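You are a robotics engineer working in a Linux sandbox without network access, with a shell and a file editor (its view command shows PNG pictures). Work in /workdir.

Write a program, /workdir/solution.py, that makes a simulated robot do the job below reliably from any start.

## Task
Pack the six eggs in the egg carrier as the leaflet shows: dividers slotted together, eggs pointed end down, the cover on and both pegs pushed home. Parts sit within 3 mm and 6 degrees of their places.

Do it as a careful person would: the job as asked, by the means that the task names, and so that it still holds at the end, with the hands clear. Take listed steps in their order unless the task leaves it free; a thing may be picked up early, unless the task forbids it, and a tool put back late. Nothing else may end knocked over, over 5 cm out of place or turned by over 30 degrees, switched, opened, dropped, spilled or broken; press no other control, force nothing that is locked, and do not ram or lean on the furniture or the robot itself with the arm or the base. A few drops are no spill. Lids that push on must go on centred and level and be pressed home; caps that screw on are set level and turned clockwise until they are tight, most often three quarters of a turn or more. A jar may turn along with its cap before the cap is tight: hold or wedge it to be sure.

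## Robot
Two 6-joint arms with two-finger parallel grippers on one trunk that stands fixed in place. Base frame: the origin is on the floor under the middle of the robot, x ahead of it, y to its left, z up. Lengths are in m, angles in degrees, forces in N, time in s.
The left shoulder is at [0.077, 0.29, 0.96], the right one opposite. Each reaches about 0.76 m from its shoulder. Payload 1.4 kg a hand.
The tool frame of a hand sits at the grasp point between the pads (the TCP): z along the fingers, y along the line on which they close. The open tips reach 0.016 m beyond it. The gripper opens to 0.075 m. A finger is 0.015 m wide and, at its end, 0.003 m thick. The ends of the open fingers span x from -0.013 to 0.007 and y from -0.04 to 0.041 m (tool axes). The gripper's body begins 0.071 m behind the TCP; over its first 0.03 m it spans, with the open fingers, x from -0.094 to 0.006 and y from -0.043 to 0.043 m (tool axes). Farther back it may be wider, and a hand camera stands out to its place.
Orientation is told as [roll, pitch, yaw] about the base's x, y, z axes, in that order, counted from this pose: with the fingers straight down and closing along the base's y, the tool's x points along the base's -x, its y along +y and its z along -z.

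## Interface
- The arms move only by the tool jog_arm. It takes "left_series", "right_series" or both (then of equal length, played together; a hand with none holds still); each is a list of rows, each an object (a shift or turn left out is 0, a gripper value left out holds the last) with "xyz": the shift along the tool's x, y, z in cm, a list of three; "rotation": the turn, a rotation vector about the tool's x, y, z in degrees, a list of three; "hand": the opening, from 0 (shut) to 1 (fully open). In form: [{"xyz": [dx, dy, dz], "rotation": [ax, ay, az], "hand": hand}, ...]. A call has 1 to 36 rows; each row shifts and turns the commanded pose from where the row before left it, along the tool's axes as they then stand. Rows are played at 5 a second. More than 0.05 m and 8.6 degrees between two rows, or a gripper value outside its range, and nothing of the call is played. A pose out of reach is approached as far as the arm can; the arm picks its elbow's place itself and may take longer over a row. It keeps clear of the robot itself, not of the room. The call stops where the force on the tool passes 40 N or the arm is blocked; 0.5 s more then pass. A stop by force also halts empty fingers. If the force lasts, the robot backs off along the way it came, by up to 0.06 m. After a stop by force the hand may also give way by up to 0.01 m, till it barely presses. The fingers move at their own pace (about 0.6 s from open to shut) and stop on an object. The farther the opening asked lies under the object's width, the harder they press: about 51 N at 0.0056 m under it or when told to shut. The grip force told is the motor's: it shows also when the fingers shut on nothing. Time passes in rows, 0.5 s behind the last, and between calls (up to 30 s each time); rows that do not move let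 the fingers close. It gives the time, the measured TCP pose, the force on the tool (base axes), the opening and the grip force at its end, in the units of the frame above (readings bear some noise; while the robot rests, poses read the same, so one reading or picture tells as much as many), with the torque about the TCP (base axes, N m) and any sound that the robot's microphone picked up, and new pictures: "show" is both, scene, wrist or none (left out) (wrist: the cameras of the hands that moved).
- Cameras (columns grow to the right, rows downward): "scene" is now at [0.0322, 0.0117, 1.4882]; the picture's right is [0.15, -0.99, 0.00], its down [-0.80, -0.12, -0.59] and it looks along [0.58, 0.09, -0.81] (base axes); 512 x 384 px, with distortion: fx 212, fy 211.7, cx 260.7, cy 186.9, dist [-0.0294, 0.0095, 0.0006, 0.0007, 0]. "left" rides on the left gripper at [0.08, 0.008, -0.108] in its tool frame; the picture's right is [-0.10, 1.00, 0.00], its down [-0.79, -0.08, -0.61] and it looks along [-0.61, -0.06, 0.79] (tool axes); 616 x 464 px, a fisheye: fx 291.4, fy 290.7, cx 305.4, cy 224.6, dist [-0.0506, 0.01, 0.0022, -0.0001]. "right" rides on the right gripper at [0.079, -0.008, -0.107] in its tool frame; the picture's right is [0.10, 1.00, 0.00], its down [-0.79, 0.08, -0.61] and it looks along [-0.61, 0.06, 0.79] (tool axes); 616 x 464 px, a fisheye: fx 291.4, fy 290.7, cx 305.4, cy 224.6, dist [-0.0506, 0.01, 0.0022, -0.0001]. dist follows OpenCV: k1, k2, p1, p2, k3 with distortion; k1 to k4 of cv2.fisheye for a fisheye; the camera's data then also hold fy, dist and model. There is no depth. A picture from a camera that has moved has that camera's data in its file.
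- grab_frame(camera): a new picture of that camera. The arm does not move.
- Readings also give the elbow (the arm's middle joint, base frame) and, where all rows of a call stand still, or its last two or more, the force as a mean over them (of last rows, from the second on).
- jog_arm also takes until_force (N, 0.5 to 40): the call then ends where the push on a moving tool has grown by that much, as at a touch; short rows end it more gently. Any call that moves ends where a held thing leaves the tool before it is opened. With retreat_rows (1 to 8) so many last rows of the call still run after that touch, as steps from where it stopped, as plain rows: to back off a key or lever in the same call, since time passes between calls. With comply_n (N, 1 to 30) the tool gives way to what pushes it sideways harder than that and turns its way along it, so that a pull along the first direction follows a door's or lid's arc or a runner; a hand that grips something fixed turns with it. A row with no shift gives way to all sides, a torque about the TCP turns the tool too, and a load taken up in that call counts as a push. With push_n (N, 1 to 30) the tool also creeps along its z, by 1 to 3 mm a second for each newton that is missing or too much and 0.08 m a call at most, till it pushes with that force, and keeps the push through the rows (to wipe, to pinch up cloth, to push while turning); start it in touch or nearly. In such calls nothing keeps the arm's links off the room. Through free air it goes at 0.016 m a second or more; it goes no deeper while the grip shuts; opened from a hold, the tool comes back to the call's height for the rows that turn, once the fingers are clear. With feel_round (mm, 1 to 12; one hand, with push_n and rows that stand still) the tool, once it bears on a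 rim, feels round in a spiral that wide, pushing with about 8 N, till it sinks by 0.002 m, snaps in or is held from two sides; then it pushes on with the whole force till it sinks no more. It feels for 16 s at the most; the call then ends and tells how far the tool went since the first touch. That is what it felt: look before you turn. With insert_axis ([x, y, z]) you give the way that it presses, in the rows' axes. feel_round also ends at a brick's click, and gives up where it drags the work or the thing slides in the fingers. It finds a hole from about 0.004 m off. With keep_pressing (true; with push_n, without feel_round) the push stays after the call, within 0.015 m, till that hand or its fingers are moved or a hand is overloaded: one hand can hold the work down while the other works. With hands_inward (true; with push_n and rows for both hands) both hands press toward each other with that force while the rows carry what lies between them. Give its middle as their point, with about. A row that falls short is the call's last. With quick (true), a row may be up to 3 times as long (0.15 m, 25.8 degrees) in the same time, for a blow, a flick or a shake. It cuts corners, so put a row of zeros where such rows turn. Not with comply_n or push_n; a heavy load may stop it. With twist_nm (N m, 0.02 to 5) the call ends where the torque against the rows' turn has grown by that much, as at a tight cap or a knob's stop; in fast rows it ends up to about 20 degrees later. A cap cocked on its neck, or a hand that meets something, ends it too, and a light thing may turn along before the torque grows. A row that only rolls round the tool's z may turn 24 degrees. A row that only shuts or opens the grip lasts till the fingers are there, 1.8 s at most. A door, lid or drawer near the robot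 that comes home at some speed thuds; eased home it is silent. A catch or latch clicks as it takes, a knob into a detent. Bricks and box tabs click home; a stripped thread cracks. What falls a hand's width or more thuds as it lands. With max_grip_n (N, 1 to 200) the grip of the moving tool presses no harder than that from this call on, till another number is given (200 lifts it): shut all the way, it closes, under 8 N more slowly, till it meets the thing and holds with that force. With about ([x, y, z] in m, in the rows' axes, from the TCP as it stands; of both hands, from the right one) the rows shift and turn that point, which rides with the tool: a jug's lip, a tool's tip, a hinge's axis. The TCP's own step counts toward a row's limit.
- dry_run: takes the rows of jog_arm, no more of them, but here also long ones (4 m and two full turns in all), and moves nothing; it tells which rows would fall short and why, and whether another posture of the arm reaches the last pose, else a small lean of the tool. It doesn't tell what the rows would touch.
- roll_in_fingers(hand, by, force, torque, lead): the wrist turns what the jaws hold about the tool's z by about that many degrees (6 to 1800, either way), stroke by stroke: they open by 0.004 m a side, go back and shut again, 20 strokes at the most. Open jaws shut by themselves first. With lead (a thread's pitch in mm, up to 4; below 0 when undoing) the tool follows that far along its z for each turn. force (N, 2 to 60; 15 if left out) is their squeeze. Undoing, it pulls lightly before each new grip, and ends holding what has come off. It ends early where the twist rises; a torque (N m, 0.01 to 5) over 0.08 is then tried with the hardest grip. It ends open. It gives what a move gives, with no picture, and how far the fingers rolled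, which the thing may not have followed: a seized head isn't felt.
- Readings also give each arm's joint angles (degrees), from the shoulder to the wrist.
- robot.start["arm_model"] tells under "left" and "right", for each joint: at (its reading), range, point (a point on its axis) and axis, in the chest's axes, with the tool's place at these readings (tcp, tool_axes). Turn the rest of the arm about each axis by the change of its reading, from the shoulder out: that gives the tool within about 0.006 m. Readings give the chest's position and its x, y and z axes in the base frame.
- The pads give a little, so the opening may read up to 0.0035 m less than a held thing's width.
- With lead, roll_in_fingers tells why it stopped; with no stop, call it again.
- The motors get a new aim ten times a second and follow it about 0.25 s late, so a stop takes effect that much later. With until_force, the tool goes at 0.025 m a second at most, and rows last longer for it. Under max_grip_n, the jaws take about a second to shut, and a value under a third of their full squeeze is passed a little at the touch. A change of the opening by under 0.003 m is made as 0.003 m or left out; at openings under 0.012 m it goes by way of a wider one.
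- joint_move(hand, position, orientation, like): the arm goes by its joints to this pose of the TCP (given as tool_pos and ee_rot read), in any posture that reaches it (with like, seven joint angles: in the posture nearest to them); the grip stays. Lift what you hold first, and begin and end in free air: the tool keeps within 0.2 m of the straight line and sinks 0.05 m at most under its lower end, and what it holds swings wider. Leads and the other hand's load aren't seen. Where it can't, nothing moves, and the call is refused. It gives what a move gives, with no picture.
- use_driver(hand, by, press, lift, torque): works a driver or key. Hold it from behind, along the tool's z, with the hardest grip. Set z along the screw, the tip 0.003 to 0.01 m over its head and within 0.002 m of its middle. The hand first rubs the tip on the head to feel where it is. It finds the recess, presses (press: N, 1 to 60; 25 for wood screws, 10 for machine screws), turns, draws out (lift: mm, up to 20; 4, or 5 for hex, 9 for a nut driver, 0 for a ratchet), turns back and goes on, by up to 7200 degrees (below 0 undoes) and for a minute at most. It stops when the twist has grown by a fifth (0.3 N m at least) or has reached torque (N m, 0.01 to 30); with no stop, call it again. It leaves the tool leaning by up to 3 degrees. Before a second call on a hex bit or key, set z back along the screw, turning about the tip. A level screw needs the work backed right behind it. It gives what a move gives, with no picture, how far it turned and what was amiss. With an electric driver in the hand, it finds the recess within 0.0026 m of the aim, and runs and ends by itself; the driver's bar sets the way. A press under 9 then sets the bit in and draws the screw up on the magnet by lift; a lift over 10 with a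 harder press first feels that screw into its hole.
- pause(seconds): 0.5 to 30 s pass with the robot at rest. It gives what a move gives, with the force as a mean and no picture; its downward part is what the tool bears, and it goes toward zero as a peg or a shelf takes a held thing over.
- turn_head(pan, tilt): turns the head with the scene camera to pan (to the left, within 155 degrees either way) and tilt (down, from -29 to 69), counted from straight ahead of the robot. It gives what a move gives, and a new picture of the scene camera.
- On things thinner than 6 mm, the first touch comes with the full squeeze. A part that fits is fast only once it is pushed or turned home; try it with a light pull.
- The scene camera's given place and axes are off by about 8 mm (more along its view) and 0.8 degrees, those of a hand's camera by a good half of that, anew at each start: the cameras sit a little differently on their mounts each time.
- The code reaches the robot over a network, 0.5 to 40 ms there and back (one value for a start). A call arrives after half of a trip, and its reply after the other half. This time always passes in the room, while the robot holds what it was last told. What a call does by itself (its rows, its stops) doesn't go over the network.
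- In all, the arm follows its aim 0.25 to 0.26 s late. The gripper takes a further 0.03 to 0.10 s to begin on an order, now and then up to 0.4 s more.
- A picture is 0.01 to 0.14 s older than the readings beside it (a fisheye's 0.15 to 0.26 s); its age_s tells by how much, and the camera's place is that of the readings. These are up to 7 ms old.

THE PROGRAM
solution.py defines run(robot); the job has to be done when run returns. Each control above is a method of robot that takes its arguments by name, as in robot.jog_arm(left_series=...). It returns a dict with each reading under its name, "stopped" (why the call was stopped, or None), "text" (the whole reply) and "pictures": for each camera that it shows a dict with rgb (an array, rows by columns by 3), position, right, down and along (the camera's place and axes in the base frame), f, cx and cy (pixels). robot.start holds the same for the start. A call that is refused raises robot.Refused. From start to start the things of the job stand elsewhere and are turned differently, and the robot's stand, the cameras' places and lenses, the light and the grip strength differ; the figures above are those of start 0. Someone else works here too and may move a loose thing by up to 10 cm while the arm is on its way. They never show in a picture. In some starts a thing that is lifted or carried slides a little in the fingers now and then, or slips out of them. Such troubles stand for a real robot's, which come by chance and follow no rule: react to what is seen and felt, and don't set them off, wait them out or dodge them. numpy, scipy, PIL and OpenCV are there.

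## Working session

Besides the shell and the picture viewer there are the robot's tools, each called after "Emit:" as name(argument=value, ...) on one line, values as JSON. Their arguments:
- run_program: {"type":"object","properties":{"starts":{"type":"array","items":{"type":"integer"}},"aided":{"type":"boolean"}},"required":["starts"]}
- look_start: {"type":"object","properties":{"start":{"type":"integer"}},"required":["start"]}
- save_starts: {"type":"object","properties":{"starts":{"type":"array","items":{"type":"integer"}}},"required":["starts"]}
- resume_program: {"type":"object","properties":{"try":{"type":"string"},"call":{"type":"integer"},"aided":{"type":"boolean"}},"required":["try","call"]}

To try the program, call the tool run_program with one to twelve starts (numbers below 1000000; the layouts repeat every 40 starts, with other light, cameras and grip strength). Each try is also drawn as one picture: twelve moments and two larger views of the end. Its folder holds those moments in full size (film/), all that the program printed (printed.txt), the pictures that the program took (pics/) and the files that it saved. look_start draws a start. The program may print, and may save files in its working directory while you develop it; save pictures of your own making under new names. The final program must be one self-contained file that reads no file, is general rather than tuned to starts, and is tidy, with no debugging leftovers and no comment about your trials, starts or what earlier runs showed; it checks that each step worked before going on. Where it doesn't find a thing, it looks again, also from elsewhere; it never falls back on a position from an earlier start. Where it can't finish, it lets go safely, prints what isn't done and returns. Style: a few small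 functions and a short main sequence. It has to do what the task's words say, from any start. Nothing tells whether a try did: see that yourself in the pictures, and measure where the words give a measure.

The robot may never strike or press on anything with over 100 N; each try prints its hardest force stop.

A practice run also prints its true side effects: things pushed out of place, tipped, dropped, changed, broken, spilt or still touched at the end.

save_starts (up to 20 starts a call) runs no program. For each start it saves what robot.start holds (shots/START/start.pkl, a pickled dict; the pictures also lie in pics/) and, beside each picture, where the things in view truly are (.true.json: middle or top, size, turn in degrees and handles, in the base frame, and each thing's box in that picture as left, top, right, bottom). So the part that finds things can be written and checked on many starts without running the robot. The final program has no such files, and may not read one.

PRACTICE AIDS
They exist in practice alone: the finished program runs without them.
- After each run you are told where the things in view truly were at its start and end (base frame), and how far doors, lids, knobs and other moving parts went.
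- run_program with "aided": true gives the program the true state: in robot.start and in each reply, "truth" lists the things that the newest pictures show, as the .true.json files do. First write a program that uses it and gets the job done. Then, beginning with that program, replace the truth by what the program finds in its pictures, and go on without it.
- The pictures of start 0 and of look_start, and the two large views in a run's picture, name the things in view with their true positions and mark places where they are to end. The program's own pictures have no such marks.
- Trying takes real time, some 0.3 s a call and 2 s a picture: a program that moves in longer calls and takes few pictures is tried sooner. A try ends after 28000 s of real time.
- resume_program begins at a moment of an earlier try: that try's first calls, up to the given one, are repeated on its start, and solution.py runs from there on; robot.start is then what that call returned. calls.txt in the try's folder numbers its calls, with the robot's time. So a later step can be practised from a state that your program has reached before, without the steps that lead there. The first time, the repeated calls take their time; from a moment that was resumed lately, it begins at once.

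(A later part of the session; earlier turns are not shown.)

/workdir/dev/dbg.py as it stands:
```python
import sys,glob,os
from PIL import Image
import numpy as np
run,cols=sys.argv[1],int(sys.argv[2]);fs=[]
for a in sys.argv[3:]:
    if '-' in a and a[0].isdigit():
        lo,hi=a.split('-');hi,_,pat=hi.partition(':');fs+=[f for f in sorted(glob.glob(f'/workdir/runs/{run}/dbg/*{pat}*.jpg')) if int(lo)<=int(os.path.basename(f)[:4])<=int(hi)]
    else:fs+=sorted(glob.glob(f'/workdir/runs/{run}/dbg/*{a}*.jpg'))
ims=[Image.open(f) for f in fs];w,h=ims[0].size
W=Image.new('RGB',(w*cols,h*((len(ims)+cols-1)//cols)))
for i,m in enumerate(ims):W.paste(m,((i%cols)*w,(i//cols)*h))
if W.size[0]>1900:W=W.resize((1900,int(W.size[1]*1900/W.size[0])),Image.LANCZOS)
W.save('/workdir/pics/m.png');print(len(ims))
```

```bash
cd /workdir; cat src/80_steps.py
```

```text
# ---------------------------------------------------------------- the steps of the job

def drag_plans(cell):
    """Ways for the carrier (as poses, with a cost) to a free place between the tray and the cover, lying crosswise."""
    carrier = cell.carrier
    start = np.r_[carrier.pose[:2, 3], heading(carrier.pose)]
    outline = carrier.shape.points[carrier.shape.points[:, 2] < 45][::6] + (0, 0, 5)
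    ticks, plans = np.linspace(0, 1, 25)[:, None], []
    for dx, dy, yaw in product((0, 25), (0, 25, 50), (-115, -90, -65, 65, 90, 115)):
        way = np.array([335 + dx, max(cell.tray.middle[1] + 240, 0) + dy, yaw]) - start
        way[2] = (way[2] + 180) % 360 - 180
        for pace in ((1, 1, 1), (0.5, 0.5, 2.5), (2, 0.4, 2), (0.4, 2, 2), (2, 2, 0.5))[:5 * (abs(way[2]) < 110)]:
            poses = flat(*(start + way * ticks ** np.array(pace)).T)
            gaps = cell.distance(apply(poses, outline), [carrier, *cell.riders(carrier)]).min(1)
            cost = 60 / max(gaps[3:].min() - 4, 0.01) + (dx + dy) / 15 + abs(abs(yaw) - 90) / 8 + abs(way[2]) / 60
            plans.append((cost + 0.2 * (pace != (1, 1, 1)), poses))
    return sorted(plans, key=lambda plan: plan[0])[:12]


def plan_drag(cell):
    """The best arm, grasp of a post, the post's width in that grasp and way for the carrier."""
    best = (1000, None)
    for (cost, poses), arm, end, yaw in product(drag_plans(cell), cell.free_arms(), (98, -98), range(0, 360, 90)):
        for pitch in (0, 15, 28, 40):
            grasp, width = grips((end, 0, 92), aimed(yaw, pitch)), 10 if yaw % 180 else 28
            total = cost + pitch / 20 + arm.strain(np.r_[poses, shift(z=55.0) @ poses[[0, -1]]] @ grasp).max()
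            if total < best[0]:
                best = total, (arm, grasp, width, poses)
    if best[1] is None:
        raise Failed("the carrier cannot be brought within reach")
    return best[1]


def bring_carrier(cell):
    """Slides the carrier by a post to where both hands reach all of it."""
    arm, grasp, width, poses = plan_drag(cell)
    if norm(between(poses[0], poses[-1]) * (1, 1, 1, 0, 0, 2)) < 30:
        return
    take(cell, arm, cell.carrier, grasp, (width - 4, width + 2), 40, width + 26)
    height = shift(z=cell.carrier.pose[2, 3] - TABLE)
    for pose in poses[2::2]:
        arm.slide(height @ pose @ inv(cell.carrier.local), step=12, tries=0, most=20)
    withdraw(arm, width + 26)
    cell.carrier.pose = level(cell.carrier.pose)
    see(cell, *cell.look(arm), cell.carrier, 16)


def either_way(seat):
    return seat @ turn("z", np.array([0.0, 180.0]))


def divider_way(cell, divider):
    """The way into a divider's seat. The long one swings in past the posts; a short one enters one groove first."""
    if divider.shape is LONG:
        across = np.sign(np.sin(2 * np.radians(heading(cell.carrier.pose) - bearing(cell.right, cell.carrier.middle))))
        return shift(z=np.array([45, 29, 29, -1.5])) @ turn("z", across * np.array([35, 15, 0, 0.0]))
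    x, z, lean = np.array([(-2.5, 36, 6), (-2.5, 25.5, 6), (0.7, 25.5, 6), (0.5, 17, 0), (0, -1.5, 0)]).T
    return shift(x, 0, z) @ turn("y", lean)


def plan_divider(cell, divider, seat):
    """The tool's way out of the rack (relative to the divider there), the divider's pose in the hand, and its seat.

    Far dividers are only reached with the hand rolled. One that cannot lean that far jams in its slot,
    so it is swung up about the rack's edge till its overhanging corner prises it out against the table.
    """
    arm, asides = cell.left, (0,) if divider.shape is LONG else (14, -14)
    yaw, pitch, roll, aside = options((0, 180), (0, 10, 20), range(-26, 27), asides)
    lean, hinge = np.clip(roll, -SLOT_PLAY, SLOT_PLAY), shift(-44.4 * np.sign(aside))
    swing, held = -39 * np.sign(aside) * (roll != lean), grips((aside, 0, 21), aimed(0, pitch, roll - lean))
    swung = [hinge @ turn("y", swing * i / 12) @ inv(hinge) @ held for i in range(13)]
    lifted = [shift(z=lift) @ swung[-1] for lift in range(4, 37, 4)]
    ways = turn("z", yaw) @ turn("x", lean) @ np.array(swung + lifted)
    upright = turn("z", yaw) @ grips((aside, 0, 21), aimed(0, pitch))
    costs = arm.strain(divider.pose @ ways).max(0) + cell.cost(arm, divider.pose @ ways[12], 3, [divider])
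    seats, entry = cell.carrier.pose @ either_way(seat), divider_way(cell, divider)[0] @ turn("y", 4.0)
    costs = costs + 1.5 * np.abs(roll) + np.abs(swing) / 5 + pitch / 5 + [
        cell.cost(arm, flip @ upright, 14, [divider], 60) + arm.strain(flip @ entry @ upright) / 2 for flip in seats]
    flip, best = np.unravel_index(costs.argmin(), costs.shape)
    return cheapest([(costs.min(), ways[:, best], inv(upright[best]), either_way(seat)[flip])], divider)


def draw_divider(cell, arm, divider, way, in_hand):
    """Takes a divider out of the rack. The fingers come down nearly shut, so that they cannot catch the rails."""
    approach(cell, arm, divider, shift(z=5.0) @ way[0], 22)
    arm.open(8)
    arm.slide(divider.pose @ way[0], step=3, tries=3)
    way, prised = divider.pose @ way, not np.allclose(way[0], way[1])
    grab(arm, divider, inv(divider.pose) @ way[0], (0.8, 5.8), 12 if prised else 40)
    divider.local = in_hand
    arm.play(shift(*arm.pose[:3, 3] - way[0, :3, 3]) @ way)
    if arm.has_dropped(40):
        raise Lost(divider)


def fit_divider(cell):
    """Takes the next divider from the rack and slots it into the carrier."""
    slot, divider = next((slot, divider) for slot, divider in enumerate(cell.dividers) if not divider.seated)
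    arm, (way, in_hand, seat) = cell.left, plan_divider(cell, divider, DIVIDER_SEATS[slot])
    if not arm.held:
        draw_divider(cell, arm, divider, way, in_hand)
    put(cell, arm, seat, divider_way(cell, divider), cell.right, (0.6, 0.8, 0))
    withdraw(arm, 14, cell.carrier)
    approve(cell, arm, divider, seat, cell.right)


def egg_opening(cell, egg):
    return 51 if egg.bearer is cell.carrier else 60


def egg_grasps(cell, arm, egg, pitch):
    """An egg that leans in the carrier is taken by its top, with the fingers level and above the dividers."""
    if egg.bearer is cell.carrier:
        yaw, high = options(bearing(arm, egg.middle) + np.arange(-105, 106, 7.5), (14, 17))
        grasps = inv(egg.pose) @ grips(egg.middle, aimed(yaw, pitch)) @ shift(-1.5, 0, -high)
        return grasps, 2 * (high - 14) + 150 * grasps[:, 2, 1] ** 2
    yaw = bearing(arm, egg.middle) - heading(egg.pose) + np.arange(-90, 91, 7.5)
    return grips((0, 0, 31), aimed(yaw, pitch)) @ shift(-1.5, 0, -3.0), 0


def plan_egg(cell, arm, egg, cup):
    plans, seats, opening = [], cup @ turn("z", np.arange(0, 360, 7.5)), egg_opening(cell, egg)
    for pitch in (0, 12, 22, 30, 37, 43)[egg.bearer is not cell.carrier:]:
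        grasps, penalty = egg_grasps(cell, arm, egg, pitch)
        costs = picking_cost(cell, arm, egg, grasps, opening) + penalty
        plans.append(choose(cell, arm, egg, grasps[[costs.argmin()]], seats, (opening, 49), pitch / 15))
    return min(plans, key=lambda plan: plan[0])


def take_egg(cell, arm, egg, grasp):
    take(cell, arm, egg, grasp, (38, 51), 24, egg_opening(cell, egg))
    arm.slide(shift(z=18.0) @ arm.pose, step=7, tries=0)


def plan_turning(cell, arm, egg):
    """A grasp round a fallen egg's waist, and the tool's pose over an empty cup of the tray that rights it most."""
    waist, pitches, back = egg.pose @ shift(z=26.0), range(-30, 51, 10), shift(z=-6.0 if egg.bearer else 0.0)
    tools = grips(waist[:3, 3], aimed(*options(bearing(arm, egg.middle) + np.arange(-100, 101, 10), pitches)))
    grasps = inv(egg.pose) @ tools @ back
    costs = picking_cost(cell, arm, egg, grasps, egg_opening(cell, egg)) + 150 * grasps[:, 2, 1] ** 2
    cups = apply(cell.tray.pose, np.c_[TRAY_CUPS, np.full(6, 26 + EGG_SEAT)])
    cups = cups[cell.distance(cups, [egg, cell.tray]) > 25]
    yaws = np.arange(-60, 61, 30)
    ends = np.concatenate([grips(cup, aimed(*options(bearing(arm, cup) + yaws, pitches))) for cup in cups]) @ back
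    costs = costs + cell.cost(arm, ends, 60, [egg], 40)[:, None] + tilt(ends[:, None] @ inv(grasps)) / 2
    end, grasp = np.unravel_index(costs.argmin(), costs.shape)
    return costs.min(), arm, grasps[grasp], ends[end] @ inv(grasps[grasp])


def turn_egg(cell, egg):
    """Takes a fallen egg back to the tray, and stands it there as upright as one move can."""
    arm, grasp, place = cheapest([plan_turning(cell, arm, egg) for arm in cell.arms], egg)
    take_egg(cell, arm, egg, grasp)
    egg.origin = None, place
    put_back(cell, arm)
    examine_egg(cell, egg)


def next_egg(cell, cup):
    """The egg that is easiest to put in a cup, and its plan. One that lies awkwardly goes by way of the tray."""
    for turns in range(5):
        loose = [egg for egg in cell.loose("egg") if egg.bearer] or cell.loose("egg")
        eggs = {arm: min(loose, key=lambda egg: norm(egg.middle - arm.root) + norm(egg.middle - cell.carrier.middle))
                for arm in [arm for arm in cell.arms if arm.held] or cell.arms}
        plan = min((plan_egg(cell, arm, egg, cup) for arm, egg in eggs.items()), key=lambda plan: plan[0])
        arm, egg = plan[1], eggs[plan[1]]
        if arm.held or (tilt(egg.pose) < 45 and plan[0] < (1000 if egg.bearer else 40 + 25 * turns)):
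            return egg, plan
        turn_egg(cell, egg)
    raise Failed("an egg cannot be stood upright")


def pack_egg(cell):
    """Stands an egg in the farthest empty cup as it stood before, pointed end down."""
    cup = max(cell.vacant("egg", EGG_SEATS), key=lambda cup: norm((cell.carrier.pose @ cup)[:3, 3] - cell.right.root))
    egg, plan = next_egg(cell, cup)
    arm, grasp, seat = cheapest([plan], egg)
    if not arm.held:
        take_egg(cell, arm, egg, grasp)
    put(cell, arm, seat, shift(z=np.array([33, 12, 0.0])))
    withdraw(arm, 51, cell.carrier)
    approve(cell, arm, egg, seat)


def leaning_eggs(cell):
    """The eggs that lean in their cups, each with its pose there, as both cameras see them from straight above."""
    carrier, views, leaning = cell.carrier, [], []
    for arm, turned in ((cell.right, 60), (cell.left, -60)):
        cell.park(cell.other(arm))
        cell.watch(arm, carrier.middle, bearing(arm, carrier.middle) + turned, 90, 210)
        view, before = *cell.look(arm), carrier.pose
        see(cell, view, carrier, 16)
        fit([view], {carrier: (carrier.pose, CARRIER_DOUBT)}, cell.things)
        for earlier in views:
            earlier.pose = carrier.pose @ inv(before) @ earlier.pose
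        views.append(view)
    for egg in cell.all("egg"):
        twin = egg.copy()
        for _ in range(2):
            fit(views, {twin: (egg.pose @ shift(z=EGG_PIVOT), np.array([0.1, 0.1, 0.1, 8, 8, 0.01]))}, cell.things)
        if max(view.agreement(twin, cell.things) for view in views) < 0.35:
            egg.seated = False
            raise Lost(egg)
        if tilt(inv(carrier.pose) @ twin.pose) > 4.2:
            leaning.append((egg, inv(carrier.pose) @ twin.pose))
    return leaning


def straighten_eggs(cell):
    """Takes up each egg that leans, and stands it upright."""
    while cell.loose("egg"):
        pack_egg(cell)
    for _ in range(4):
        leaning = leaning_eggs(cell)
        if not leaning:
            return
        for egg, pose in leaning:
            egg.seated, egg.local = False, pose
            pack_egg(cell)


def plan_cover(cell):
    yaw, pitch = options((0, 180), (0, 10, 20, -10))
    grasps, seats = grips((0, 0, 46), aimed(yaw, pitch)), either_way(COVER_SEAT)
    return cheapest([choose(cell, cell.left, cell.cover, grasps, seats, (40, 35), np.abs(pitch) / 10)], cell.cover)


def fit_cover(cell):
    """Lowers the cover over the posts. Once on them it just sinks, since a jerk would make the eggs lean."""
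    arm, grasp, seat = plan_cover(cell)
    if not arm.held:
        take(cell, arm, cell.cover, grasp, (12, 18), 45, 40)
        arm.slide(shift(z=25.0) @ arm.pose, tries=0)
    put(cell, arm, seat, shift(z=np.array([66, 40, 33, 24.0])), cell.right, (1.3, 0, 0))
    arm.slide(shift(z=(cell.carrier.pose @ seat - cell.cover.pose)[2, 3] - 1) @ arm.pose, step=2.5, tries=0, most=6)
    withdraw(arm, 35, cell.carrier)
    approve(cell, arm, cell.cover, seat, cell.right)
    cell.carrier.shape = COVERED
    cell.things = [thing for thing in cell.things if thing.bearer is not cell.carrier]


def peg_grasps(askew, pitches):
    """Grasps of a peg's head, across it or lengthwise above the shank, and a penalty for each."""
    side, askew, pitch = options((0, 90, 180, 270), askew, pitches)
    lengthwise = side % 180 > 0
    height = 3.5 + 5.5 * lengthwise + 10 * np.sin(np.radians(pitch)) + 7.6 * np.cos(np.radians(pitch))
    grasps = grips((-17 + lengthwise, 0, height), aimed(side + askew, pitch))
    return grasps, 2 * lengthwise + np.abs(askew) / 4 + (pitch / 20) ** 2


def any_peg_grasps():
    return peg_grasps((0, -14, 14, -28, 28), (0, 12, 22, 32, 42, 51))


def beyond_grasp(cell, peg):
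    grasps, _ = any_peg_grasps()
    return not peg.bearer and min(picking_cost(cell, arm, peg, grasps, 38).min() for arm in cell.arms) > 25


def rake_peg(cell, peg):
    """Draws a peg nearer with the shut fingers, which reach farthest when the hand lies on its side."""
    arm = min(cell.arms, key=lambda arm: norm(peg.middle - arm.root))
    outward = flat(*peg.pose[:2, 3], bearing(arm, peg.middle))
    beyond, side = options(range(-4, 13, 2), (-1, 1))
    hooks = outward @ shift(beyond, 0, 7) @ aimed(-10 * side, 63) @ turn("z", 75 * side) @ shift(z=-14.0)
    pull = outward @ shift(-80.0) @ inv(outward)
    costs = cell.cost(arm, hooks, 0, [peg], 30) + cell.cost(arm, pull @ hooks, 0, [peg], 30) - 2 * beyond
    hook, = cheapest([(costs.min(), hooks[costs.argmin()])], peg)
    approach(cell, arm, peg, inv(peg.pose) @ shift(z=20.0) @ hook, 0)
    arm.slide(shift(z=-22.0) @ arm.pose, step=4, tries=2, most=7)
    arm.slide(pull @ arm.pose, tries=0, most=7)
    withdraw(arm, 30)
    peg.pose = pull @ peg.pose
    refind(cell, peg)


def plan_peg(cell, peg, grasps, seats, openings, penalty):
    arms = [peg.bearer] if peg.bearer in cell.arms else cell.arms
    return min((choose(cell, arm, peg, grasps, seats, openings, penalty) for arm in arms), key=lambda plan: plan[0])


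def plan_entry(cell, peg, entry):
    grasps, penalty = peg_grasps((0,), (0, 12, 22))
    return plan_peg(cell, peg, grasps, entry[None], (34, 24), penalty)


def plan_relay(cell, peg, entry):
    """A way to lay the peg on the cover such that one of the hands can put it in from there."""
    x, y, yaw = options((-50, 50), (-42, 42), range(0, 360, 30))
    seats = shift(x, y, 78.0) @ turn("z", yaw)
    grasps, penalty = any_peg_grasps()
    later = [[plan_entry(cell, peg.copy(cell.carrier.pose @ seat @ inv(peg.pose)), entry)[0]] for seat in seats]
    return plan_peg(cell, peg, grasps, seats, (38, 26), penalty + later)


def enter_peg(cell, peg, entry):
    """Puts a peg's tip through a post. One that lies awkwardly is first laid on the cover and taken anew."""
    for relay in (True, False)[int(plan_entry(cell, peg, entry)[0] < 20):]:
        plan = plan_relay if relay else plan_entry
        arm, grasp, seat = cheapest([plan(cell, peg, entry)], peg)
        if not arm.held:
            take(cell, arm, peg, grasp, (10, 20), 25, 36)
            arm.slide(raised(arm.pose, 25.0), step=7, tries=0)
            arm, _, seat = cheapest([plan(cell, peg, entry)], peg)
        way = [(0, 14), (0, 0.5)] if relay else [(-24, 12), (-22, 0.6), (-10, 0.6), (0, 0.6)]
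        put(cell, arm, seat, [shift(x, 0, z) for x, z in way], None, (0, 0.7, -0.4))
        withdraw(arm, arm.width + 8, cell.carrier)
        inspect(cell, arm, peg, None, 8)


def plan_pinch(cell, peg, home):
    yaw, pitch = options((90, 270), (0, 10, 20, 30))
    height = 14 + 10 * np.sin(np.radians(pitch)) + 7.6 * np.cos(np.radians(pitch))
    pinches = home @ grips((-15, 0, height), aimed(yaw, pitch))
    costs = np.array([cell.cost(arm, cell.carrier.pose @ pinches, 74, [peg], 45) + pitch / 10 for arm in cell.arms])
    arm, best = np.unravel_index(costs.argmin(), costs.shape)
    return cheapest([(costs.min(), cell.arms[arm], pinches[best])], peg)


def push_peg_home(cell, peg, home):
    """Squeezes the peg's head against its post, so that the carrier is not pushed about."""
    arm, pinch = plan_pinch(cell, peg, home)
    for _ in range(3):
        approach(cell, arm, cell.carrier, pinch, 75)
        arm.shut(60)
        span = arm.width
        withdraw(arm, span + 20)
        if 24 < span < 29.5:
            peg.local = home
            return approve(cell, arm, peg, home)
        pinch = shift(z=2.0 if span > 24 else -2.0) @ pinch
    raise Lost(peg)


def is_begun(peg, home):
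    """Whether a peg's tip is already in the post."""
    return norm(between(home @ shift(-9.0), peg.pose) * (1, 1, 1, 0.5, 0.5, 0.5)) < 14


def fit_peg(cell):
    """Puts the next peg into the post that suits it best, and pushes it home."""
    peg = min(cell.loose("peg"), key=lambda peg: (peg.bearer is None, norm(peg.middle - cell.right.root)))
    for _ in range(3):
        if beyond_grasp(cell, peg):
            rake_peg(cell, peg)
    seats = cell.vacant("peg", PEG_SEATS)
    begun = [seat for seat in seats if is_begun(peg, cell.carrier.pose @ seat)]
    seat = begun[0] if begun else min(seats, key=lambda seat: plan_entry(cell, peg, seat @ shift(-15.0))[0])
    if peg.bearer in cell.arms or not begun:
        enter_peg(cell, peg, seat @ shift(-15.0))
    push_peg_home(cell, peg, seat)


def check_pegs(cell):
    """Looks at both pegs once more, and pushes home one that has crept out."""
    while cell.loose("peg"):
        fit_peg(cell)
    for peg in cell.all("peg"):
        arm, seat = min(cell.arms, key=lambda arm: norm(peg.middle - arm.root)), peg.local
        cell.park(cell.other(arm))
        cell.watch(arm, cell.carrier.middle + (peg.middle - cell.carrier.middle) / 2, None, 80, 230)
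        peg.seated = False
        inspect(cell, arm, peg, None, 12)
        if sits(peg, seat, arm):
            peg.seated, peg.local = True, seat
        else:
            fit_peg(cell)
```

```bash
cd /workdir; cat src/50_cell.py src/60_survey.py
```

```text
# ---------------------------------------------------------------- looking and planning

def level(pose, height=0.0):
    """The pose set level at a height over the table, with its place and heading kept."""
    return flat(pose[0, 3], pose[1, 3], heading(pose), height)


def raised(tools, lift):
    """Tool poses drawn back, half upward and half along the fingers."""
    return shift(z=lift / 2) @ tools @ shift(z=-lift / 2)


def bearing(arm, point):
    x, y = np.asarray(point)[:2] - arm.root[:2]
    return np.degrees(np.arctan2(y, x))


def evenly(root, nodes, step):
    """Tool poses along nodes given as joint angles, in rows of at most about that step that start and end gently."""
    fine = np.concatenate([np.linspace(a, b, 12, endpoint=False) for a, b in zip(nodes, nodes[1:])] + [nodes[-1:]])
    tools = forward(root, fine)
    ways = between(tools[:-1], tools[1:])
    length = np.r_[0, np.cumsum(np.maximum(norm(ways[:, :3], axis=1) / step, norm(ways[:, 3:], axis=1) / 6.5) + 1e-9)]
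    ticks = np.linspace(0, 1, int(1.25 * length[-1]) + 3)
    eased = length[-1] * (ticks - 0.1 * np.sin(2 * np.pi * ticks))
    return forward(root, np.stack([np.interp(eased, length, column) for column in fine.T], 1))


class Cell:
    """The two arms and all that is known to stand on the table."""

    def __init__(self, robot):
        self.robot, self.deck = robot, Thing("deck", DECK, np.eye(4))
        self.things, self.carrier, self.wall = [self.deck], None, -450.0
        self.setbacks, self.random = 0, np.random.default_rng(0)
        self.arms = self.left, self.right = Arm(robot, "left"), Arm(robot, "right")

    def other(self, arm):
        return self.right if arm is self.left else self.left

    def all(self, name):
        return [thing for thing in self.things if thing.name == name]

    def free_arms(self):
        return [arm for arm in self.arms if not arm.held]

    def riders(self, bearer):
        return [thing for thing in self.things if thing.bearer is bearer]

    def loose(self, name):
        return [thing for thing in self.all(name) if not thing.seated]

    def vacant(self, name, seats):
        """The seats that none of the things of that name has taken yet."""
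        taken = [thing.local[:3, 3] for thing in self.all(name) if thing.seated]
        return [seat for seat in seats if all(norm(seat[:3, 3] - place) > 20 for place in taken)]

    def look(self, *arms):
        """A picture from each of these arms, taken at rest."""
        reply = self.robot.pause(seconds=0.5)
        for arm in self.arms:
            arm.read(reply)
        pictures = [self.robot.grab_frame(camera=arm.side)["pictures"][arm.side] for arm in arms]
        return [View(arm, picture, self.other(arm)) for arm, picture in zip(arms, pictures)]

    def distance(self, points, ignore=()):
        """How far each point is from the nearest thing, up to 40 mm."""
        gaps = np.full(points.shape[:-1], 40.0)
        for thing in self.things:
            if thing not in ignore:
                near = norm(points - thing.middle, axis=-1) < thing.shape.radius + 70
                gaps[near] = np.minimum(gaps[near], thing.distance(points[near]))
        return gaps

    def gap(self, arm, tools, width, ignore=(), load=False):
        """The clearance of the hand (and of its load) at each tool pose, up to 40 mm. An ignored arm is at rest."""
        if len(tools) > 200:
            return np.concatenate([self.gap(arm, some, width, ignore, load) for some in np.array_split(tools, 4)])
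        parts, other = fingers(width) + HOUSINGS, self.other(arm)
        if load and arm.held:
            parts.append(apply(arm.held.local, arm.held.shape.points[::len(arm.held.shape.points) // 60]))
        points, held = apply(tools, np.concatenate(parts)), [hand.held for hand in self.arms if hand in (arm, *ignore)]
        gaps = np.minimum(points[..., 2] - TABLE, self.distance(points, [*ignore, *held])).min(-1)
        (mine, radii), (theirs, _) = arm.spheres(tools), other.spheres(other.rest if other in ignore else other.pose)
        trunk = np.maximum(mine[:, :7, 0] - 70, np.abs(mine[:, :7, 1]) - 400) - radii[:7]
        apart = norm(mine[:, :, None] - theirs, axis=-1) - radii[:, None] - radii - ARM_MARGIN
        return np.min([gaps, trunk.min(1), apart.min((1, 2)), (mine[..., 1] - radii - self.wall).min(1)], 0)

    def cost(self, arm, tools, width, ignore=(), rise=0.0):
        """How awkward and how cramped each tool pose is, together with the way to it from that much higher.

        After setbacks chance has a share in it, so that a step is not tried in the same way again.
        """
        costs = np.maximum(arm.strain(tools), arm.strain(raised(tools, rise)))
        able = costs < 1000
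        if able.any():
            gaps = [self.gap(arm, raised(tools[able], up), width, [*ignore, self.other(arm)]) for up in (0, 25, 50)]
            costs[able] += 12 / np.maximum(np.min(gaps, 0) - 0.5, 0.01)
        return costs + 5 * max(self.setbacks - 1, 0) * self.random.random(costs.shape)

    def travel(self, arm, goal, opening=None):
        """Takes the tool to the goal by the lowest way that is clear; a long way leads over the tallest part."""
        start, best = arm.pose, None
        width = max(arm.width, opening or 0)
        for height in (0, 130, 170, 210, 250)[int(norm(between(start, goal)[:2]) > 100):]:
            ends = [[shift(z=up) @ pose for up in np.linspace(0, max(TABLE + height - pose[2, 3], 0), 4)]
                    for pose in (start, goal)]
            nodes = np.clip(inverse(arm.root, np.array(ends[0] + ends[1][::-1]))[0] - arm.offsets, *LIMITS)
            tools = evenly(arm.root, nodes + arm.offsets, 26 if arm.held else 36)
            gaps = self.gap(arm, tools, width, load=True)
            away = np.minimum(*(norm(tools[:, :2, 3] - pose[:2, 3], axis=1) for pose in (start, goal)))
            margin = (gaps - np.minimum(0.5 * away + min(gaps[0], gaps[-1], 20) - 2, 25)).min()
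            if best is None or margin > best[0]:
                best = margin, tools
            if margin >= 0:
                break
        if best[0] < -20:
            raise Failed(f"no clear way for the {arm.side} arm")
        arm.lead = np.zeros(6)
        arm.play(best[1][1:], opening)

    def low_way(self, arm, goal):
        """Poses that take the held thing to the goal round the taller things, staying as low as it can."""
        centre = arm.held.local @ shift(*arm.held.shape.middle)
        tools = np.array([arm.pose, goal @ inv(arm.held.local)])
        ends, (first, last) = (tools @ centre)[:, :2, 3], inverse(arm.root, tools)[0]
        places = np.r_[ends, options(*map(np.arange, ends.min(0) - 130, ends.max(0) + 130, (12, 12))).T]
        apart = norm(places[:, None] - places, axis=-1)
        poses = forward(arm.root, first + np.outer(apart[0] / (apart[0] + apart[1] + 1e-9), last - first)) @ centre
        poses[:, :3, 3] = np.c_[places, np.full(len(places), TABLE + 44)]
        tools, blocked = poses @ inv(centre), np.ones(len(places), bool)
        for lift in range(7, 141, 7):
            blocked[blocked] = self.gap(arm, tools[blocked], arm.width, load=True) < 8
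            poses[blocked, 2, 3] = TABLE + 44 + lift
            tools = poses @ inv(centre)
        costs = np.maximum(poses[:, 2, 3] - TABLE - 44, 8) + arm.strain(tools) + np.maximum(270 - places[:, 0], 0) / 4
        before = dijkstra((apart < 18) * apart * (costs + costs[:, None]), indices=1, return_predecessors=True)[1]
        route = [0]
        while route[-1] != 1:
            route.append(before[route[-1]])
        heights = np.pad(poses[route, 2, 3], 1, "edge")
        poses[route, 2, 3] = np.max([heights[:-2], heights[1:-1], heights[2:]], 0)
        return np.r_[poses[route] @ shift(*-arm.held.shape.middle), [goal]]

    def park(self, arm):
        if norm(between(arm.pose, arm.rest)) > 30:
            self.travel(arm, arm.rest)

    def watch(self, arm, target, azimuth=None, elevation=65, distance=270):
        """Aims a hand's camera at a point, from as near the wished direction and distance as it can."""
        azimuth = bearing(arm, target) if azimuth is None else azimuth
        yaw, up, far = options(azimuth + np.arange(-90, 91, 15), range(25, 91, 8), distance + np.arange(-30, 121, 30))
        tools = shift(*target) @ aimed(yaw, 90 - up) @ shift(z=-far) @ turn("y", 15.0) @ shift(*-arm.mount[:3, 3])
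        costs = arm.strain(tools) + 200 / np.maximum(self.gap(arm, tools, 75) - 15, 0.01)
        costs += ((yaw - azimuth) / 25) ** 2 + ((up - elevation) / 12) ** 2 + ((far - distance) / 50) ** 2
        if costs.min() >= 1000:
            raise Failed(f"the {arm.side} camera cannot be aimed there")
        self.travel(arm, tools[costs.argmin()], None if arm.held else 75)


# ---------------------------------------------------------------- finding the parts

# Where the cameras go to see the whole table: x, y, height, yaw and pitch of the tool, and the opening.
LOOKOUTS = {
    "left": [(290, 420, 260, 0, 12, 75), (370, 400, 250, 0, 30, 20), (400, 160, 260, -10, 32, 45),
             (290, 130, 260, -10, 12, 20)],
    "right": [(280, -130, 260, 0, 10, 75), (400, -110, 260, 5, 34, 20), (400, -310, 250, 0, 34, 45),
              (290, -320, 260, 0, 12, 20)],
}


def scan(cell, arm, turned=0.0):
    """Pictures of an arm's half of the table."""
    cell.park(cell.other(arm))
    views = []
    for x, y, height, yaw, pitch, opening in LOOKOUTS[arm.side]:
        cell.travel(arm, flat(x, y, 0, height) @ aimed(yaw + turned, pitch), None if arm.held else opening)
        views += cell.look(arm)
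    return views


def best_views(views, thing, others):
    return sorted(views, key=lambda view: -view.shows(thing, others) ** 3 / norm(thing.middle - view.eye))


def confirm(views, thing, others, reach, slack):
    """Seeks a thing round its pose in the views that show it best; returns how well the best two agree."""
    guess, best = thing.pose, (0.0, thing.pose)
    for first in best_views(views, thing, others)[:2]:
        thing.pose = guess
        score, pose = locate(first, thing, reach, 180, others, slack), thing.pose
        if score > 0.5 and pose[0, 3] > TABLE_EDGE and first.shows(thing, others) > 0.5:
            seconds = [view for view in best_views(views, thing, others) if view is not first][:2]
            again = [locate(view, thing.copy(), 4 * slack[0], 8, others, slack) for view in seconds]
            best = max(best, ((score + max(again)) / 2, pose), key=lambda option: option[0])
        if best[0] > 0.8:
            break
    thing.pose = best[1]
    return best[0]


def confirm_fallen(views, egg, others, reach, slack):
    """Like confirm, for an egg that may lie or lean in any way and at any height."""
    pair, middle, found = best_views(views, egg, others)[:2], egg.middle, []
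    across, seen_from = np.arange(-reach, reach + 1, reach / 7), pair[1].pose
    moves = shift(*options(across, across, np.arange(21, 70, 4) + TABLE - middle[2]))
    for yaw, lean in [(0, 0), *product(range(0, 360, 45), (30, 60)), *product(range(0, 360, 30), (99,))]:
        egg.pose = shift(*middle) @ turn("z", yaw) @ turn("y", lean) @ turn("z", -yaw) @ shift(*-EGG.middle)
        egg.pose = moves[sum(view.match(egg, moves, others) for view in pair).argmax()] @ egg.pose
        centre = egg.pose @ shift(*EGG.middle)
        freedom = {egg: (centre, np.array([4, 4, 4, 15, 15, 0.01])), pair[1]: (centre, np.repeat(slack, 3) / 2)}
        fit(pair, freedom, others)
        scores = [np.mean([view.agreement(egg, others, within) for view in pair]) for within in (1.1, 0.6, 0.3)]
        found.append((sum(scores), scores[0], egg.pose))
        pair[1].pose = seen_from
    _, score, egg.pose = max(found, key=lambda option: option[0])
    return score


def apart(thing, others):
    """Whether a thing's middle lies outside all the others; it may stand in the tray."""
    return all(other.shape is TRAY or other.distance(thing.middle[None])[0] > 3 for other in others)


def discover(views, name, shape, count, others=(), slack=(3.0, 0.8), judge=confirm):
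    """Up to so many things of a shape that the views show, and that are not among the others."""
    found, chosen, size = [], [], min(1.3 * shape.radius, 130)
    things = [Thing(name, shape, flat(x, y)) for x, y in spots(views, shape, size)]
    for thing in [thing for thing in things if apart(thing, others)][:2 * count + 5]:
        if any(other.shape is TRAY and other.distance(thing.pose[None, :3, 3])[0] < 1 for other in others):
            thing.pose = shift(z=EGG_SEAT) @ thing.pose
        found.append((judge(views, thing, others, 0.6 * size, slack), thing))
        chosen = []
        for score, thing in sorted(found, key=lambda option: -option[0]):
            if score > 0.62 and apart(thing, [*others, *(other for _, other in chosen)]):
                chosen.append((score, thing))
        if sum(score > 0.8 for score, _ in chosen) >= count:
            break
    return [thing for _, thing in chosen[:count]]


def calibrate(cell, views, near, reach, slack):
    """Finds both arms' joint offsets from pictures of the large things. The near views have to agree on the carrier."""
    sightings, things = [], [thing for thing in cell.things if 50 < thing.shape.radius < 200]
    for view, thing in product(views, things):
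        trial = thing.copy()
        if view.shows(trial, cell.things) > 0.6 and norm(trial.middle - view.eye) < 700:
            if locate(view, trial, reach, reach / 5, cell.things, slack) > 0.8:
                sightings.append((view, thing, inv(view.pose) @ trial.pose))
    misfits = fit_offsets([cell.left, cell.right], things, sightings) if sightings else []
    agreeing = [view for (view, thing, _), misfit in zip(sightings, misfits) if thing is cell.carrier and misfit < 7]
    if sum(view in agreeing for view in near) < len(near) - 1 or np.median(misfits) > 4:
        raise Failed("the pictures do not agree with each other")
    for view in views:
        view.refresh()


def find(cell, views, name, shape, count, slack=(3.0, 0.8)):
    """Adds so many things of a shape to the cell; takes more pictures from other angles while some are missing."""
    for turned in (-30, 30, None):
        cell.things += discover(views, name, shape, count - len(cell.all(name)), cell.things, slack)
        if len(cell.all(name)) == count:
            return cell.all(name)[0]
        if turned is None:
            raise Failed(f"{len(cell.all(name))} of {count} found: {name}")
        views += scan(cell, cell.left, turned) + scan(cell, cell.right, turned)


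def survey(cell):
    """Calibrates the cameras and the arms, and finds every part."""
    cell.things, views, near = [cell.deck], [], []
    for arm in cell.arms:
        arm.forget_calibration()
        own = scan(cell, arm)
        arm.white = measure_table_colour(own)
        fit_mount(arm, own)
        views += own
    for view in views:
        view.refresh()
    cell.carrier = find(cell, views, "carrier", CARRIER, 1, (10, 3))
    for arm in cell.arms[::-1]:
        cell.park(cell.other(arm))
        for azimuth in (-70, 70):
            cell.watch(arm, cell.carrier.middle, bearing(arm, cell.carrier.middle) + azimuth, 80)
            near += cell.look(arm)
    views += near
    calibrate(cell, views, near, 60, (10, 3))
    cell.cover = find(cell, views, "cover", COVER, 1)
    cell.tray = find(cell, views, "tray", TRAY, 1)
    cell.rack = find(cell, views, "rack", FULL_RACK, 1)
    calibrate(cell, views, near, 16, (5, 1.5))
    cell.rack.shape, cell.wall = RACK, cell.tray.middle[1] - TRAY_TO_WALL
    cell.dividers = [Thing("divider", shape, place, cell.rack) for shape, place in RACK_SLOTS]
    cell.things += cell.dividers
    find(cell, views, "egg", EGG, 6)
    find(cell, views, "peg", PEG, 2)


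def look_round(cell, place, elevation=65, distance=330):
    """Two pictures of a place from the nearer hand that is free."""
    arm = min(cell.free_arms(), key=lambda arm: norm(place - arm.root))
    cell.park(cell.other(arm))
    views = []
    for azimuth in (-35, 35):
        cell.watch(arm, place, bearing(arm, place) + azimuth, elevation, distance)
        views += cell.look(arm)
    return views


def examine_egg(cell, egg):
    """Sees from near how an egg has come to rest, and whether that is in the carrier."""
    egg.ride(None)
    if confirm_fallen(look_round(cell, egg.middle, 60, 190), egg, cell.things, 14, (3.0, 0.1)) < 0.5:
        raise Lost(egg)
    if (np.abs((inv(cell.carrier.pose) @ shift(*egg.middle))[:2, 3]) < (102, 69)).all():
        egg.ride(cell.carrier)


def is_gone(cell, views, thing):
    """Whether the views show a thing's place clearly, and the thing is not there."""
    views = [view for view in views if norm(thing.middle - view.eye) < 480 and view.shows(thing, cell.things) > 0.75]
    return bool(views) and all(locate(view, thing.copy(), 12, 8, cell.things, (3, 0.8)) < 0.5 for view in views)


def refind(cell, lost):
    """Seeks a thing that is not where it was, and all else that turns out to be gone: first nearby, then all over."""
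    views = look_round(cell, lost.middle)
    if lost.bearer and not is_gone(cell, views, lost):
        return
    missing = [lost] + [thing for thing in cell.things[1:] if thing is not lost and thing.bearer is None
                        and is_gone(cell, views, thing)]
    for turned in (0, 30, None):
        for thing in sorted(missing, key=lambda thing: -thing.shape.radius):
            others = [other for other in cell.things if other not in missing and other.bearer not in missing]
            judge = confirm_fallen if thing.shape is EGG else confirm
            for found in discover(views, thing.name, thing.shape, 1, others, judge=judge):
                flipped = thing.shape.symmetry == 180 and found.pose[:3, 0] @ thing.pose[:3, 0] < 0
                thing.bearer, thing.local = None, found.pose @ turn("z", 180.0 * flipped)
                missing.remove(thing)
                if thing.shape is EGG:
                    examine_egg(cell, thing)
        if lost not in missing:
            return
        if turned is None:
            raise Failed(f"the {lost.name} cannot be found")
        views += [view for arm in cell.arms for view in scan(cell, arm, turned)]
```

```bash
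cd /workdir; cat src/70_handling.py src/90_main.py
```

```text
# ---------------------------------------------------------------- picking and putting

PAD = np.array([-2.0, 0.0, 8.0])
CARRIER_DOUBT, COVER_PLAY = np.array([(2, 2, 2, 0.5, 0.5, 1), (1, 1, 0.05, 0.02, 0.02, 0.4)])


def grips(point, orientations):
    """Tool poses that put the middle of the pads on a point."""
    return shift(*point) @ orientations @ shift(*-PAD)


def shallow(thing, eye):
    """Whether a small thing is seen so flatly that its place on the ground cannot be told."""
    return thing.shape.radius < 30 and (eye - thing.middle)[2] < 0.47 * norm(eye - thing.middle)


def see(cell, view, thing, reach, least=0.5):
    """Updates a thing's pose from a view. What a hand holds can only slide and turn between the pads.

    A large thing is sought at several heights, since a board's lower edges are easily taken for its upper ones.
    """
    start, middle, small = thing.pose, thing.middle, thing.shape.radius < 30
    if isinstance(thing.bearer, Arm):
        plane = thing.bearer.pose @ shift(*PAD) @ turn("x", 90.0)
        score = locate(view, thing, reach, 0 if small else 1.5 * reach, cell.things, (0.4, 0.4), plane)
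        if thing.shape is PEG and score < 0.7:
            twin = thing.copy()
            turned = locate(view, twin, reach, 25, cell.things, (0.4, 0.4), plane)
            score, thing.pose = (turned, twin.pose) if turned > score + 0.1 else (score, thing.pose)
    elif shallow(thing, view.eye):
        score = locate(view, thing, reach, 0, cell.things, frame=shift(*middle - view.eye) @ view.pose)
    elif thing.shape is EGG:
        score = locate(view, thing, reach, 0, cell.things, (max(reach / 4, 1.5), 0.4), shift(*middle))
    else:
        slack, radius = (max(reach / 4 * small, 1.5), 0.4), thing.shape.radius
        rises = (0, -2.5, 2.5, -5, 5) if radius > 100 and reach > 6 else (0,)
        score = locate(view, thing, reach, 30 * reach / radius, cell.things, slack, rises=rises)
    if score < least:
        thing.pose = start
        raise Lost(thing)
    if small:
        doubt_distance(cell, view, thing, middle, score)


def doubt_distance(cell, view, thing, before, score):
    """One picture tells a small thing's distance badly, so a large change of that is kept only if it fits better."""
    found, moved, ray = thing.pose, thing.middle - before, (thing.middle - view.eye) / norm(thing.middle - view.eye)
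    most = 0.7 + 2 * norm(np.cross(moved, ray))
    thing.pose = shift(*ray * (np.clip(moved @ ray, -most, most) - moved @ ray)) @ found
    if view.agreement(thing, cell.things) < score - 0.15:
        thing.pose = found


def hidden(blocker, thing, pose, eye):
    """How much of a thing at a pose lies behind the blocker."""
    sights = apply(pose @ shift(*thing.shape.middle), corners((-10, -10, -10), (10, 10, 20), (2, 2, 2)))
    return blocker.hides(sights, eye).mean()


def picking_cost(cell, arm, thing, grasps, opening):
    """What each grasp costs. The hand should not reach far past the thing, where the leaflet leans."""
    tools = thing.pose @ grasps
    x, _, z = np.moveaxis(apply(tools, np.concatenate(fingers(opening) + HOUSINGS)[::3]), -1, 0)
    beyond = (x - 0.45 * (z - TABLE)).max(-1) - max(thing.middle[0] + 30, cell.tray.middle[0] + 150)
    blockers, eyes = [cell.deck] + [cell.carrier] * (thing.shape is EGG), (tools @ arm.mount)[:, :3, 3]
    unseen = np.max([[hidden(blocker, thing, thing.pose, eye) for eye in eyes] for blocker in blockers], 0)
    return cell.cost(arm, tools, opening, [thing.original], 40) + np.maximum(beyond, 0) / 3 + 40 * unseen


def choose(cell, arm, thing, grasps, seats, openings, penalty=0.0):
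    """The cheapest grasp and seat in the carrier for a thing, after their cost. Both are relative poses.

    The penalty may depend on the seat (rows) and the grasp (columns).
    """
    if arm.held:
        grasps, costs = inv(thing.local)[None], np.zeros((len(seats), 1))
    else:
        costs = np.zeros((len(seats), 1)) + picking_cost(cell, arm, thing, grasps, openings[0]) + penalty
    able = costs < costs.min() + 25
    tools = cell.carrier.pose @ seats[:, None] @ grasps
    costs[able] += cell.cost(arm, tools[able], openings[1], [thing.original], 50)
    for i, j in zip(*np.nonzero(able & (costs < costs[able].min() + 5))):
        costs[i, j] += 5 * hidden(cell.carrier, thing, cell.carrier.pose @ seats[i], (tools[i, j] @ arm.mount)[:3, 3])
    seat, grasp = np.unravel_index(np.where(able, costs, np.inf).argmin(), costs.shape)
    return costs[seat, grasp], arm, grasps[grasp], seats[seat]


def cheapest(plans, thing):
    cost, *plan = min(plans, key=lambda plan: plan[0])
    if cost >= 1000:
        raise Failed(f"the {thing.name} or its place is out of reach")
    return plan


def approach(cell, arm, thing, grasp, opening):
    """Brings the open fingers round a thing, guided by the hand's camera."""
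    landmark = thing.bearer if thing.name == "divider" and thing.bearer else thing
    cell.park(cell.other(arm))
    if shallow(thing, (thing.pose @ grasp @ arm.mount)[:3, 3]):
        cell.watch(arm, thing.middle, None, 55, 210)
        see(cell, *cell.look(arm), thing, 22)
    cell.travel(arm, raised(thing.pose @ grasp, 50.0), opening)
    see(cell, *cell.look(arm), landmark, 22, 0.4)
    if arm.strain(thing.pose @ grasp) > 30:
        raise Failed(f"the {thing.name} is farther off than it seemed")
    for lift in (22.0, 0.0, 0.0, 0.0):
        arm.slide(raised(thing.pose @ grasp, lift), within=0.6 + lift / 20)
        see(cell, *cell.look(arm), landmark, 6, 0.35)
        miss = norm((inv(thing.pose @ grasp) @ arm.pose)[:3, 3] * (0.5, 1, 0.5))
        if miss < 0.9:
            break
    if miss > 3:
        raise Failed(f"the fingers do not get round the {thing.name}")


def grab(arm, thing, grasp, widths, force):
    """Closes the fingers on a thing that is between them; they have to end up between the two widths apart."""
    opening = arm.width
    arm.relax()
    arm.shut(force)
    if not widths[0] < arm.width < widths[1]:
        withdraw(arm, max(opening, 16))
        raise Lost(thing)
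    thing.origin = thing.bearer, thing.local
    arm.hold(thing, widths[0])
    thing.local = shift(y=-apply(thing.local @ grasp, PAD[None])[0, 1]) @ thing.local
    thing.local = squared(thing.local) if thing.shape is not EGG else thing.local


def take(cell, arm, thing, grasp, widths, force, opening):
    approach(cell, arm, thing, grasp, opening)
    grab(arm, thing, grasp, widths, force)


def squared(local):
    """A flat-sided thing's pose in the hand once the pads have turned it parallel to them."""
    axes = np.concatenate([local[:3, :3].T, -local[:3, :3].T])
    axis = axes[axes[:, 1].argmax()]
    twist = Rotation.align_vectors([(0, 1, 0)], [axis])[0].as_rotvec(degrees=True)
    return shift(*PAD) @ to_pose(np.r_[0, 0, 0, twist]) @ shift(*-PAD) @ local


def withdraw(arm, opening, bearer=None, lift=45.0):
    """Lets go and lifts the hand clear."""
    arm.relax()
    arm.open(opening, bearer)
    arm.slide(shift(z=lift) @ arm.pose, step=7, tries=0)


def carry(cell, arm, goal):
    """Takes the held thing to a pose. An egg stays low, where a fall would not break it."""
    thing = arm.held
    cell.park(cell.other(arm))
    if thing.shape is not EGG or norm(between(thing.pose, goal)[:2]) < 30:
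        return cell.travel(arm, goal @ inv(thing.local))
    for pose in cell.low_way(arm, goal):
        arm.slide(pose @ inv(thing.local), step=22, tries=0)


def put_back(cell, arm):
    """Sets the held thing down where it was taken from; a divider goes into the rack's nearest slot."""
    thing = arm.held
    bearer, place = (cell.rack, RACK_SLOTS[0][1]) if thing.name == "divider" else thing.origin
    goal = Thing(thing.name, thing.shape, place, bearer).pose
    carry(cell, arm, shift(z=45.0) @ goal)
    arm.slide(goal @ inv(thing.local), step=4, most=6)
    withdraw(arm, arm.width + 9)
    thing.bearer, thing.local = bearer, place


def find_posts(cell, view):
    """Refines the covered carrier's pose by its posts, which have some play in the cover's slots."""
    fit([view], {cell.carrier: (cell.carrier.pose, CARRIER_DOUBT)}, cell.things)
    posts = Thing("posts", CARRIER, cell.carrier.pose)
    fit([view], {posts: (posts.pose, COVER_PLAY)}, cell.things)
    cell.carrier.pose = posts.pose


def inspect(cell, arm, thing, observer, reach):
    """Sees where the carrier stands and how a thing sits; the observer's camera adds a view from the side."""
    carrier, views = cell.carrier, cell.look(*filter(None, (arm, observer)))
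    first, second = (thing, carrier) if thing.shape is COVER else (carrier, thing)
    see(cell, views[0], first, reach, 0.4)
    if carrier.shape is COVERED:
        find_posts(cell, views[0])
    freedom = {thing: (thing.pose, np.full(6, reach / 16 if observer else 0.2))}
    if carrier.shape is CARRIER:
        freedom = {carrier: (carrier.pose, CARRIER_DOUBT), **freedom}
    if observer:
        twin = first.copy()
        locate(views[1], twin, 10, 2, cell.things, (2.5, 0.7))
        views[1].pose = first.pose @ inv(twin.pose) @ views[1].pose
        freedom[views[1]] = carrier.pose, np.repeat([2, 0.5], 3)
    if len(views[-1].outline(second, cell.things)[0]) > 30:
        if reach > 5 or views[-1].agreement(second, cell.things) < 0.4:
            see(cell, views[-1], second, reach, 0.3 if reach > 5 else 0.15)
    fit(views, freedom, cell.things)


def follow(cell, arm, goals, observer):
    """Takes the held thing through goals that are relative to the carrier. Backs out if it is blocked."""
    thing, passed = arm.held, []

    def tool_for(goal):
        return cell.carrier.pose @ goal @ inv(thing.local)

    try:
        for goal in goals:
            arm.slide(tool_for(goal), step=4, within=0.6, most=8)
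            inspect(cell, arm, thing, observer, 5)
            error = between(arm.pose, tool_for(goal)) * (1, 1, 0.3 if thing.shape is EGG else 1, 1, 1, 1)
            if max(norm(error[:3]), norm(error[3:])) > 4:
                break
            passed.append(goal)
    finally:
        if len(passed) < len(goals):
            arm.relax()
            for goal in passed[::-1] or goals[:1]:
                arm.slide(tool_for(goal), tries=0)
    return len(passed) == len(goals)


def put(cell, arm, seat, way, observer=None, doubt=(0.0, 0.0, 0.0)):
    """Brings the held thing to a seat, which is relative to the carrier. The way is a list of offsets from the seat.

    If the thing is blocked, the way is tried again a little to either side, by steps of the doubt.
    """
    thing = arm.held
    carry(cell, arm, shift(z=15.0) @ cell.carrier.pose @ seat @ way[0])
    if observer:
        cell.watch(observer, thing.middle - (0, 0, 30), None, 35, 250)
    for side in (0, 1, -1, 2, -2) if any(doubt) else (0, 0):
        inspect(cell, arm, thing, observer, 16)
        if follow(cell, arm, seat @ shift(*side * np.array(doubt)) @ np.array(way), observer):
            return
    raise Failed(f"the {thing.name} does not go into its place")


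def sits(thing, seat, arm):
    """Whether a thing is in its seat as far as the arm's camera can tell, that is, across its line of sight."""
    centre = shift(*thing.shape.middle)
    error = to_step(inv(seat @ centre) @ thing.local @ centre)
    error *= (thing.name != "divider", 1, 1, 1, 1, thing.shape is not EGG)
    ray = (inv(thing.pose @ centre) @ arm.pose @ arm.mount)[:3, 3]
    error /= 2 if thing.shape is EGG else 1
    return norm(np.cross(error[:3], ray / norm(ray))) < 2.8 and norm(error[:3]) < 7 and norm(error[3:]) < 5


def approve(cell, arm, thing, seat, observer=None):
    """Marks a thing as done once a camera has seen it in its seat; looks from other sides while that is in doubt."""
    judge = observer or arm
    for turned in (0, -40, 40):
        if turned:
            arm, observer = judge, None
            cell.park(cell.other(arm))
            cell.watch(arm, thing.middle, bearing(arm, thing.middle) + turned, 55, 220)
        try:
            inspect(cell, arm, thing, observer, 8)
        except Lost as lost:
            if lost.thing is not thing or turned > 0:
                raise
            continue
        if sits(thing, seat, judge):
            thing.seated, thing.local = True, seat
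            return
    raise Failed(f"the {thing.name} does not sit right")


# ---------------------------------------------------------------- the job

STEPS = [("finding the parts", survey), ("bringing the carrier near", bring_carrier),
         *[(f"divider {n} of 3", fit_divider) for n in (1, 2, 3)], *[(f"egg {n} of 6", pack_egg) for n in range(1, 7)],
         ("standing the eggs upright", straighten_eggs), ("the cover", fit_cover),
         *[(f"peg {n} of 2", fit_peg) for n in (1, 2)], ("checking the pegs", check_pegs)]


def clear_hands(cell):
    """Lifts the hands off whatever they touch. Returns the thing that one of them has lost or let go, if any."""
    lost = None
    for arm in cell.arms:
        if arm.has_dropped() or (arm.held and arm.held is cell.carrier):
            lost = arm.held
            withdraw(arm, arm.width + 12)
            fall(lost)
        elif arm.pose[2, 3] < TABLE + 130:
            arm.relax()
            arm.slide(raised(arm.pose, 40.0), step=7, tries=0)
    return lost


def fall(thing):
    """Supposes that a thing has fallen straight down, or back into its place if that is near."""
    place = Thing(thing.name, thing.shape, thing.origin[1], thing.origin[0])
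    near = norm((place.middle - thing.middle)[:2]) < 25
    thing.bearer, thing.local = thing.origin if near else (None, level(thing.pose))


def recover(cell, trouble):
    """Finds out anew where things are. A thing that has been held through several setbacks is set down."""
    lost = clear_hands(cell) or (trouble.thing if isinstance(trouble, Lost) else None)
    for arm in cell.arms:
        if arm.held and cell.setbacks % 3 == 0:
            put_back(cell, arm)
    if lost and lost.bearer not in cell.arms:
        refind(cell, lost)
    if lost and lost is cell.carrier:
        bring_carrier(cell)


def complete(cell, step):
    """Does a step; after trouble it looks again and takes the step up from where things then are."""
    trouble = None
    for cell.setbacks in range(8):
        try:
            if trouble:
                recover(cell, trouble)
            return step(cell)
        except (Failed, cell.robot.Refused) as new:
            trouble = new
    raise Failed(trouble)


def finish(cell):
    """Sets down whatever is still held and takes the hands away."""
    clear_hands(cell)
    for arm in sorted(cell.arms, key=lambda arm: arm.held is None):
        if arm.held:
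            put_back(cell, arm)
        cell.park(arm)


def run(robot):
    cell, left = Cell(robot), list(STEPS)
    try:
        while left:
            complete(cell, left[0][1])
            left.pop(0)
    except Exception as trouble:
        print(f"Not done: {', '.join(name for name, _ in left)} ({trouble}).")
    try:
        complete(cell, finish)
    except Failed as trouble:
        print(f"The hands are not clear ({trouble}).")
```

```bash
cd /workdir; python3 dev/dbg.py 056_start105 4 717-840; ls runs/056_start105/dbg | head -80 | tail -5
```

```text
14
0793_r_carrier.jpg
0793_r_egg.jpg
0801_r_carrier.jpg
0815_r_carrier.jpg
0826_r_carrier.jpg
```

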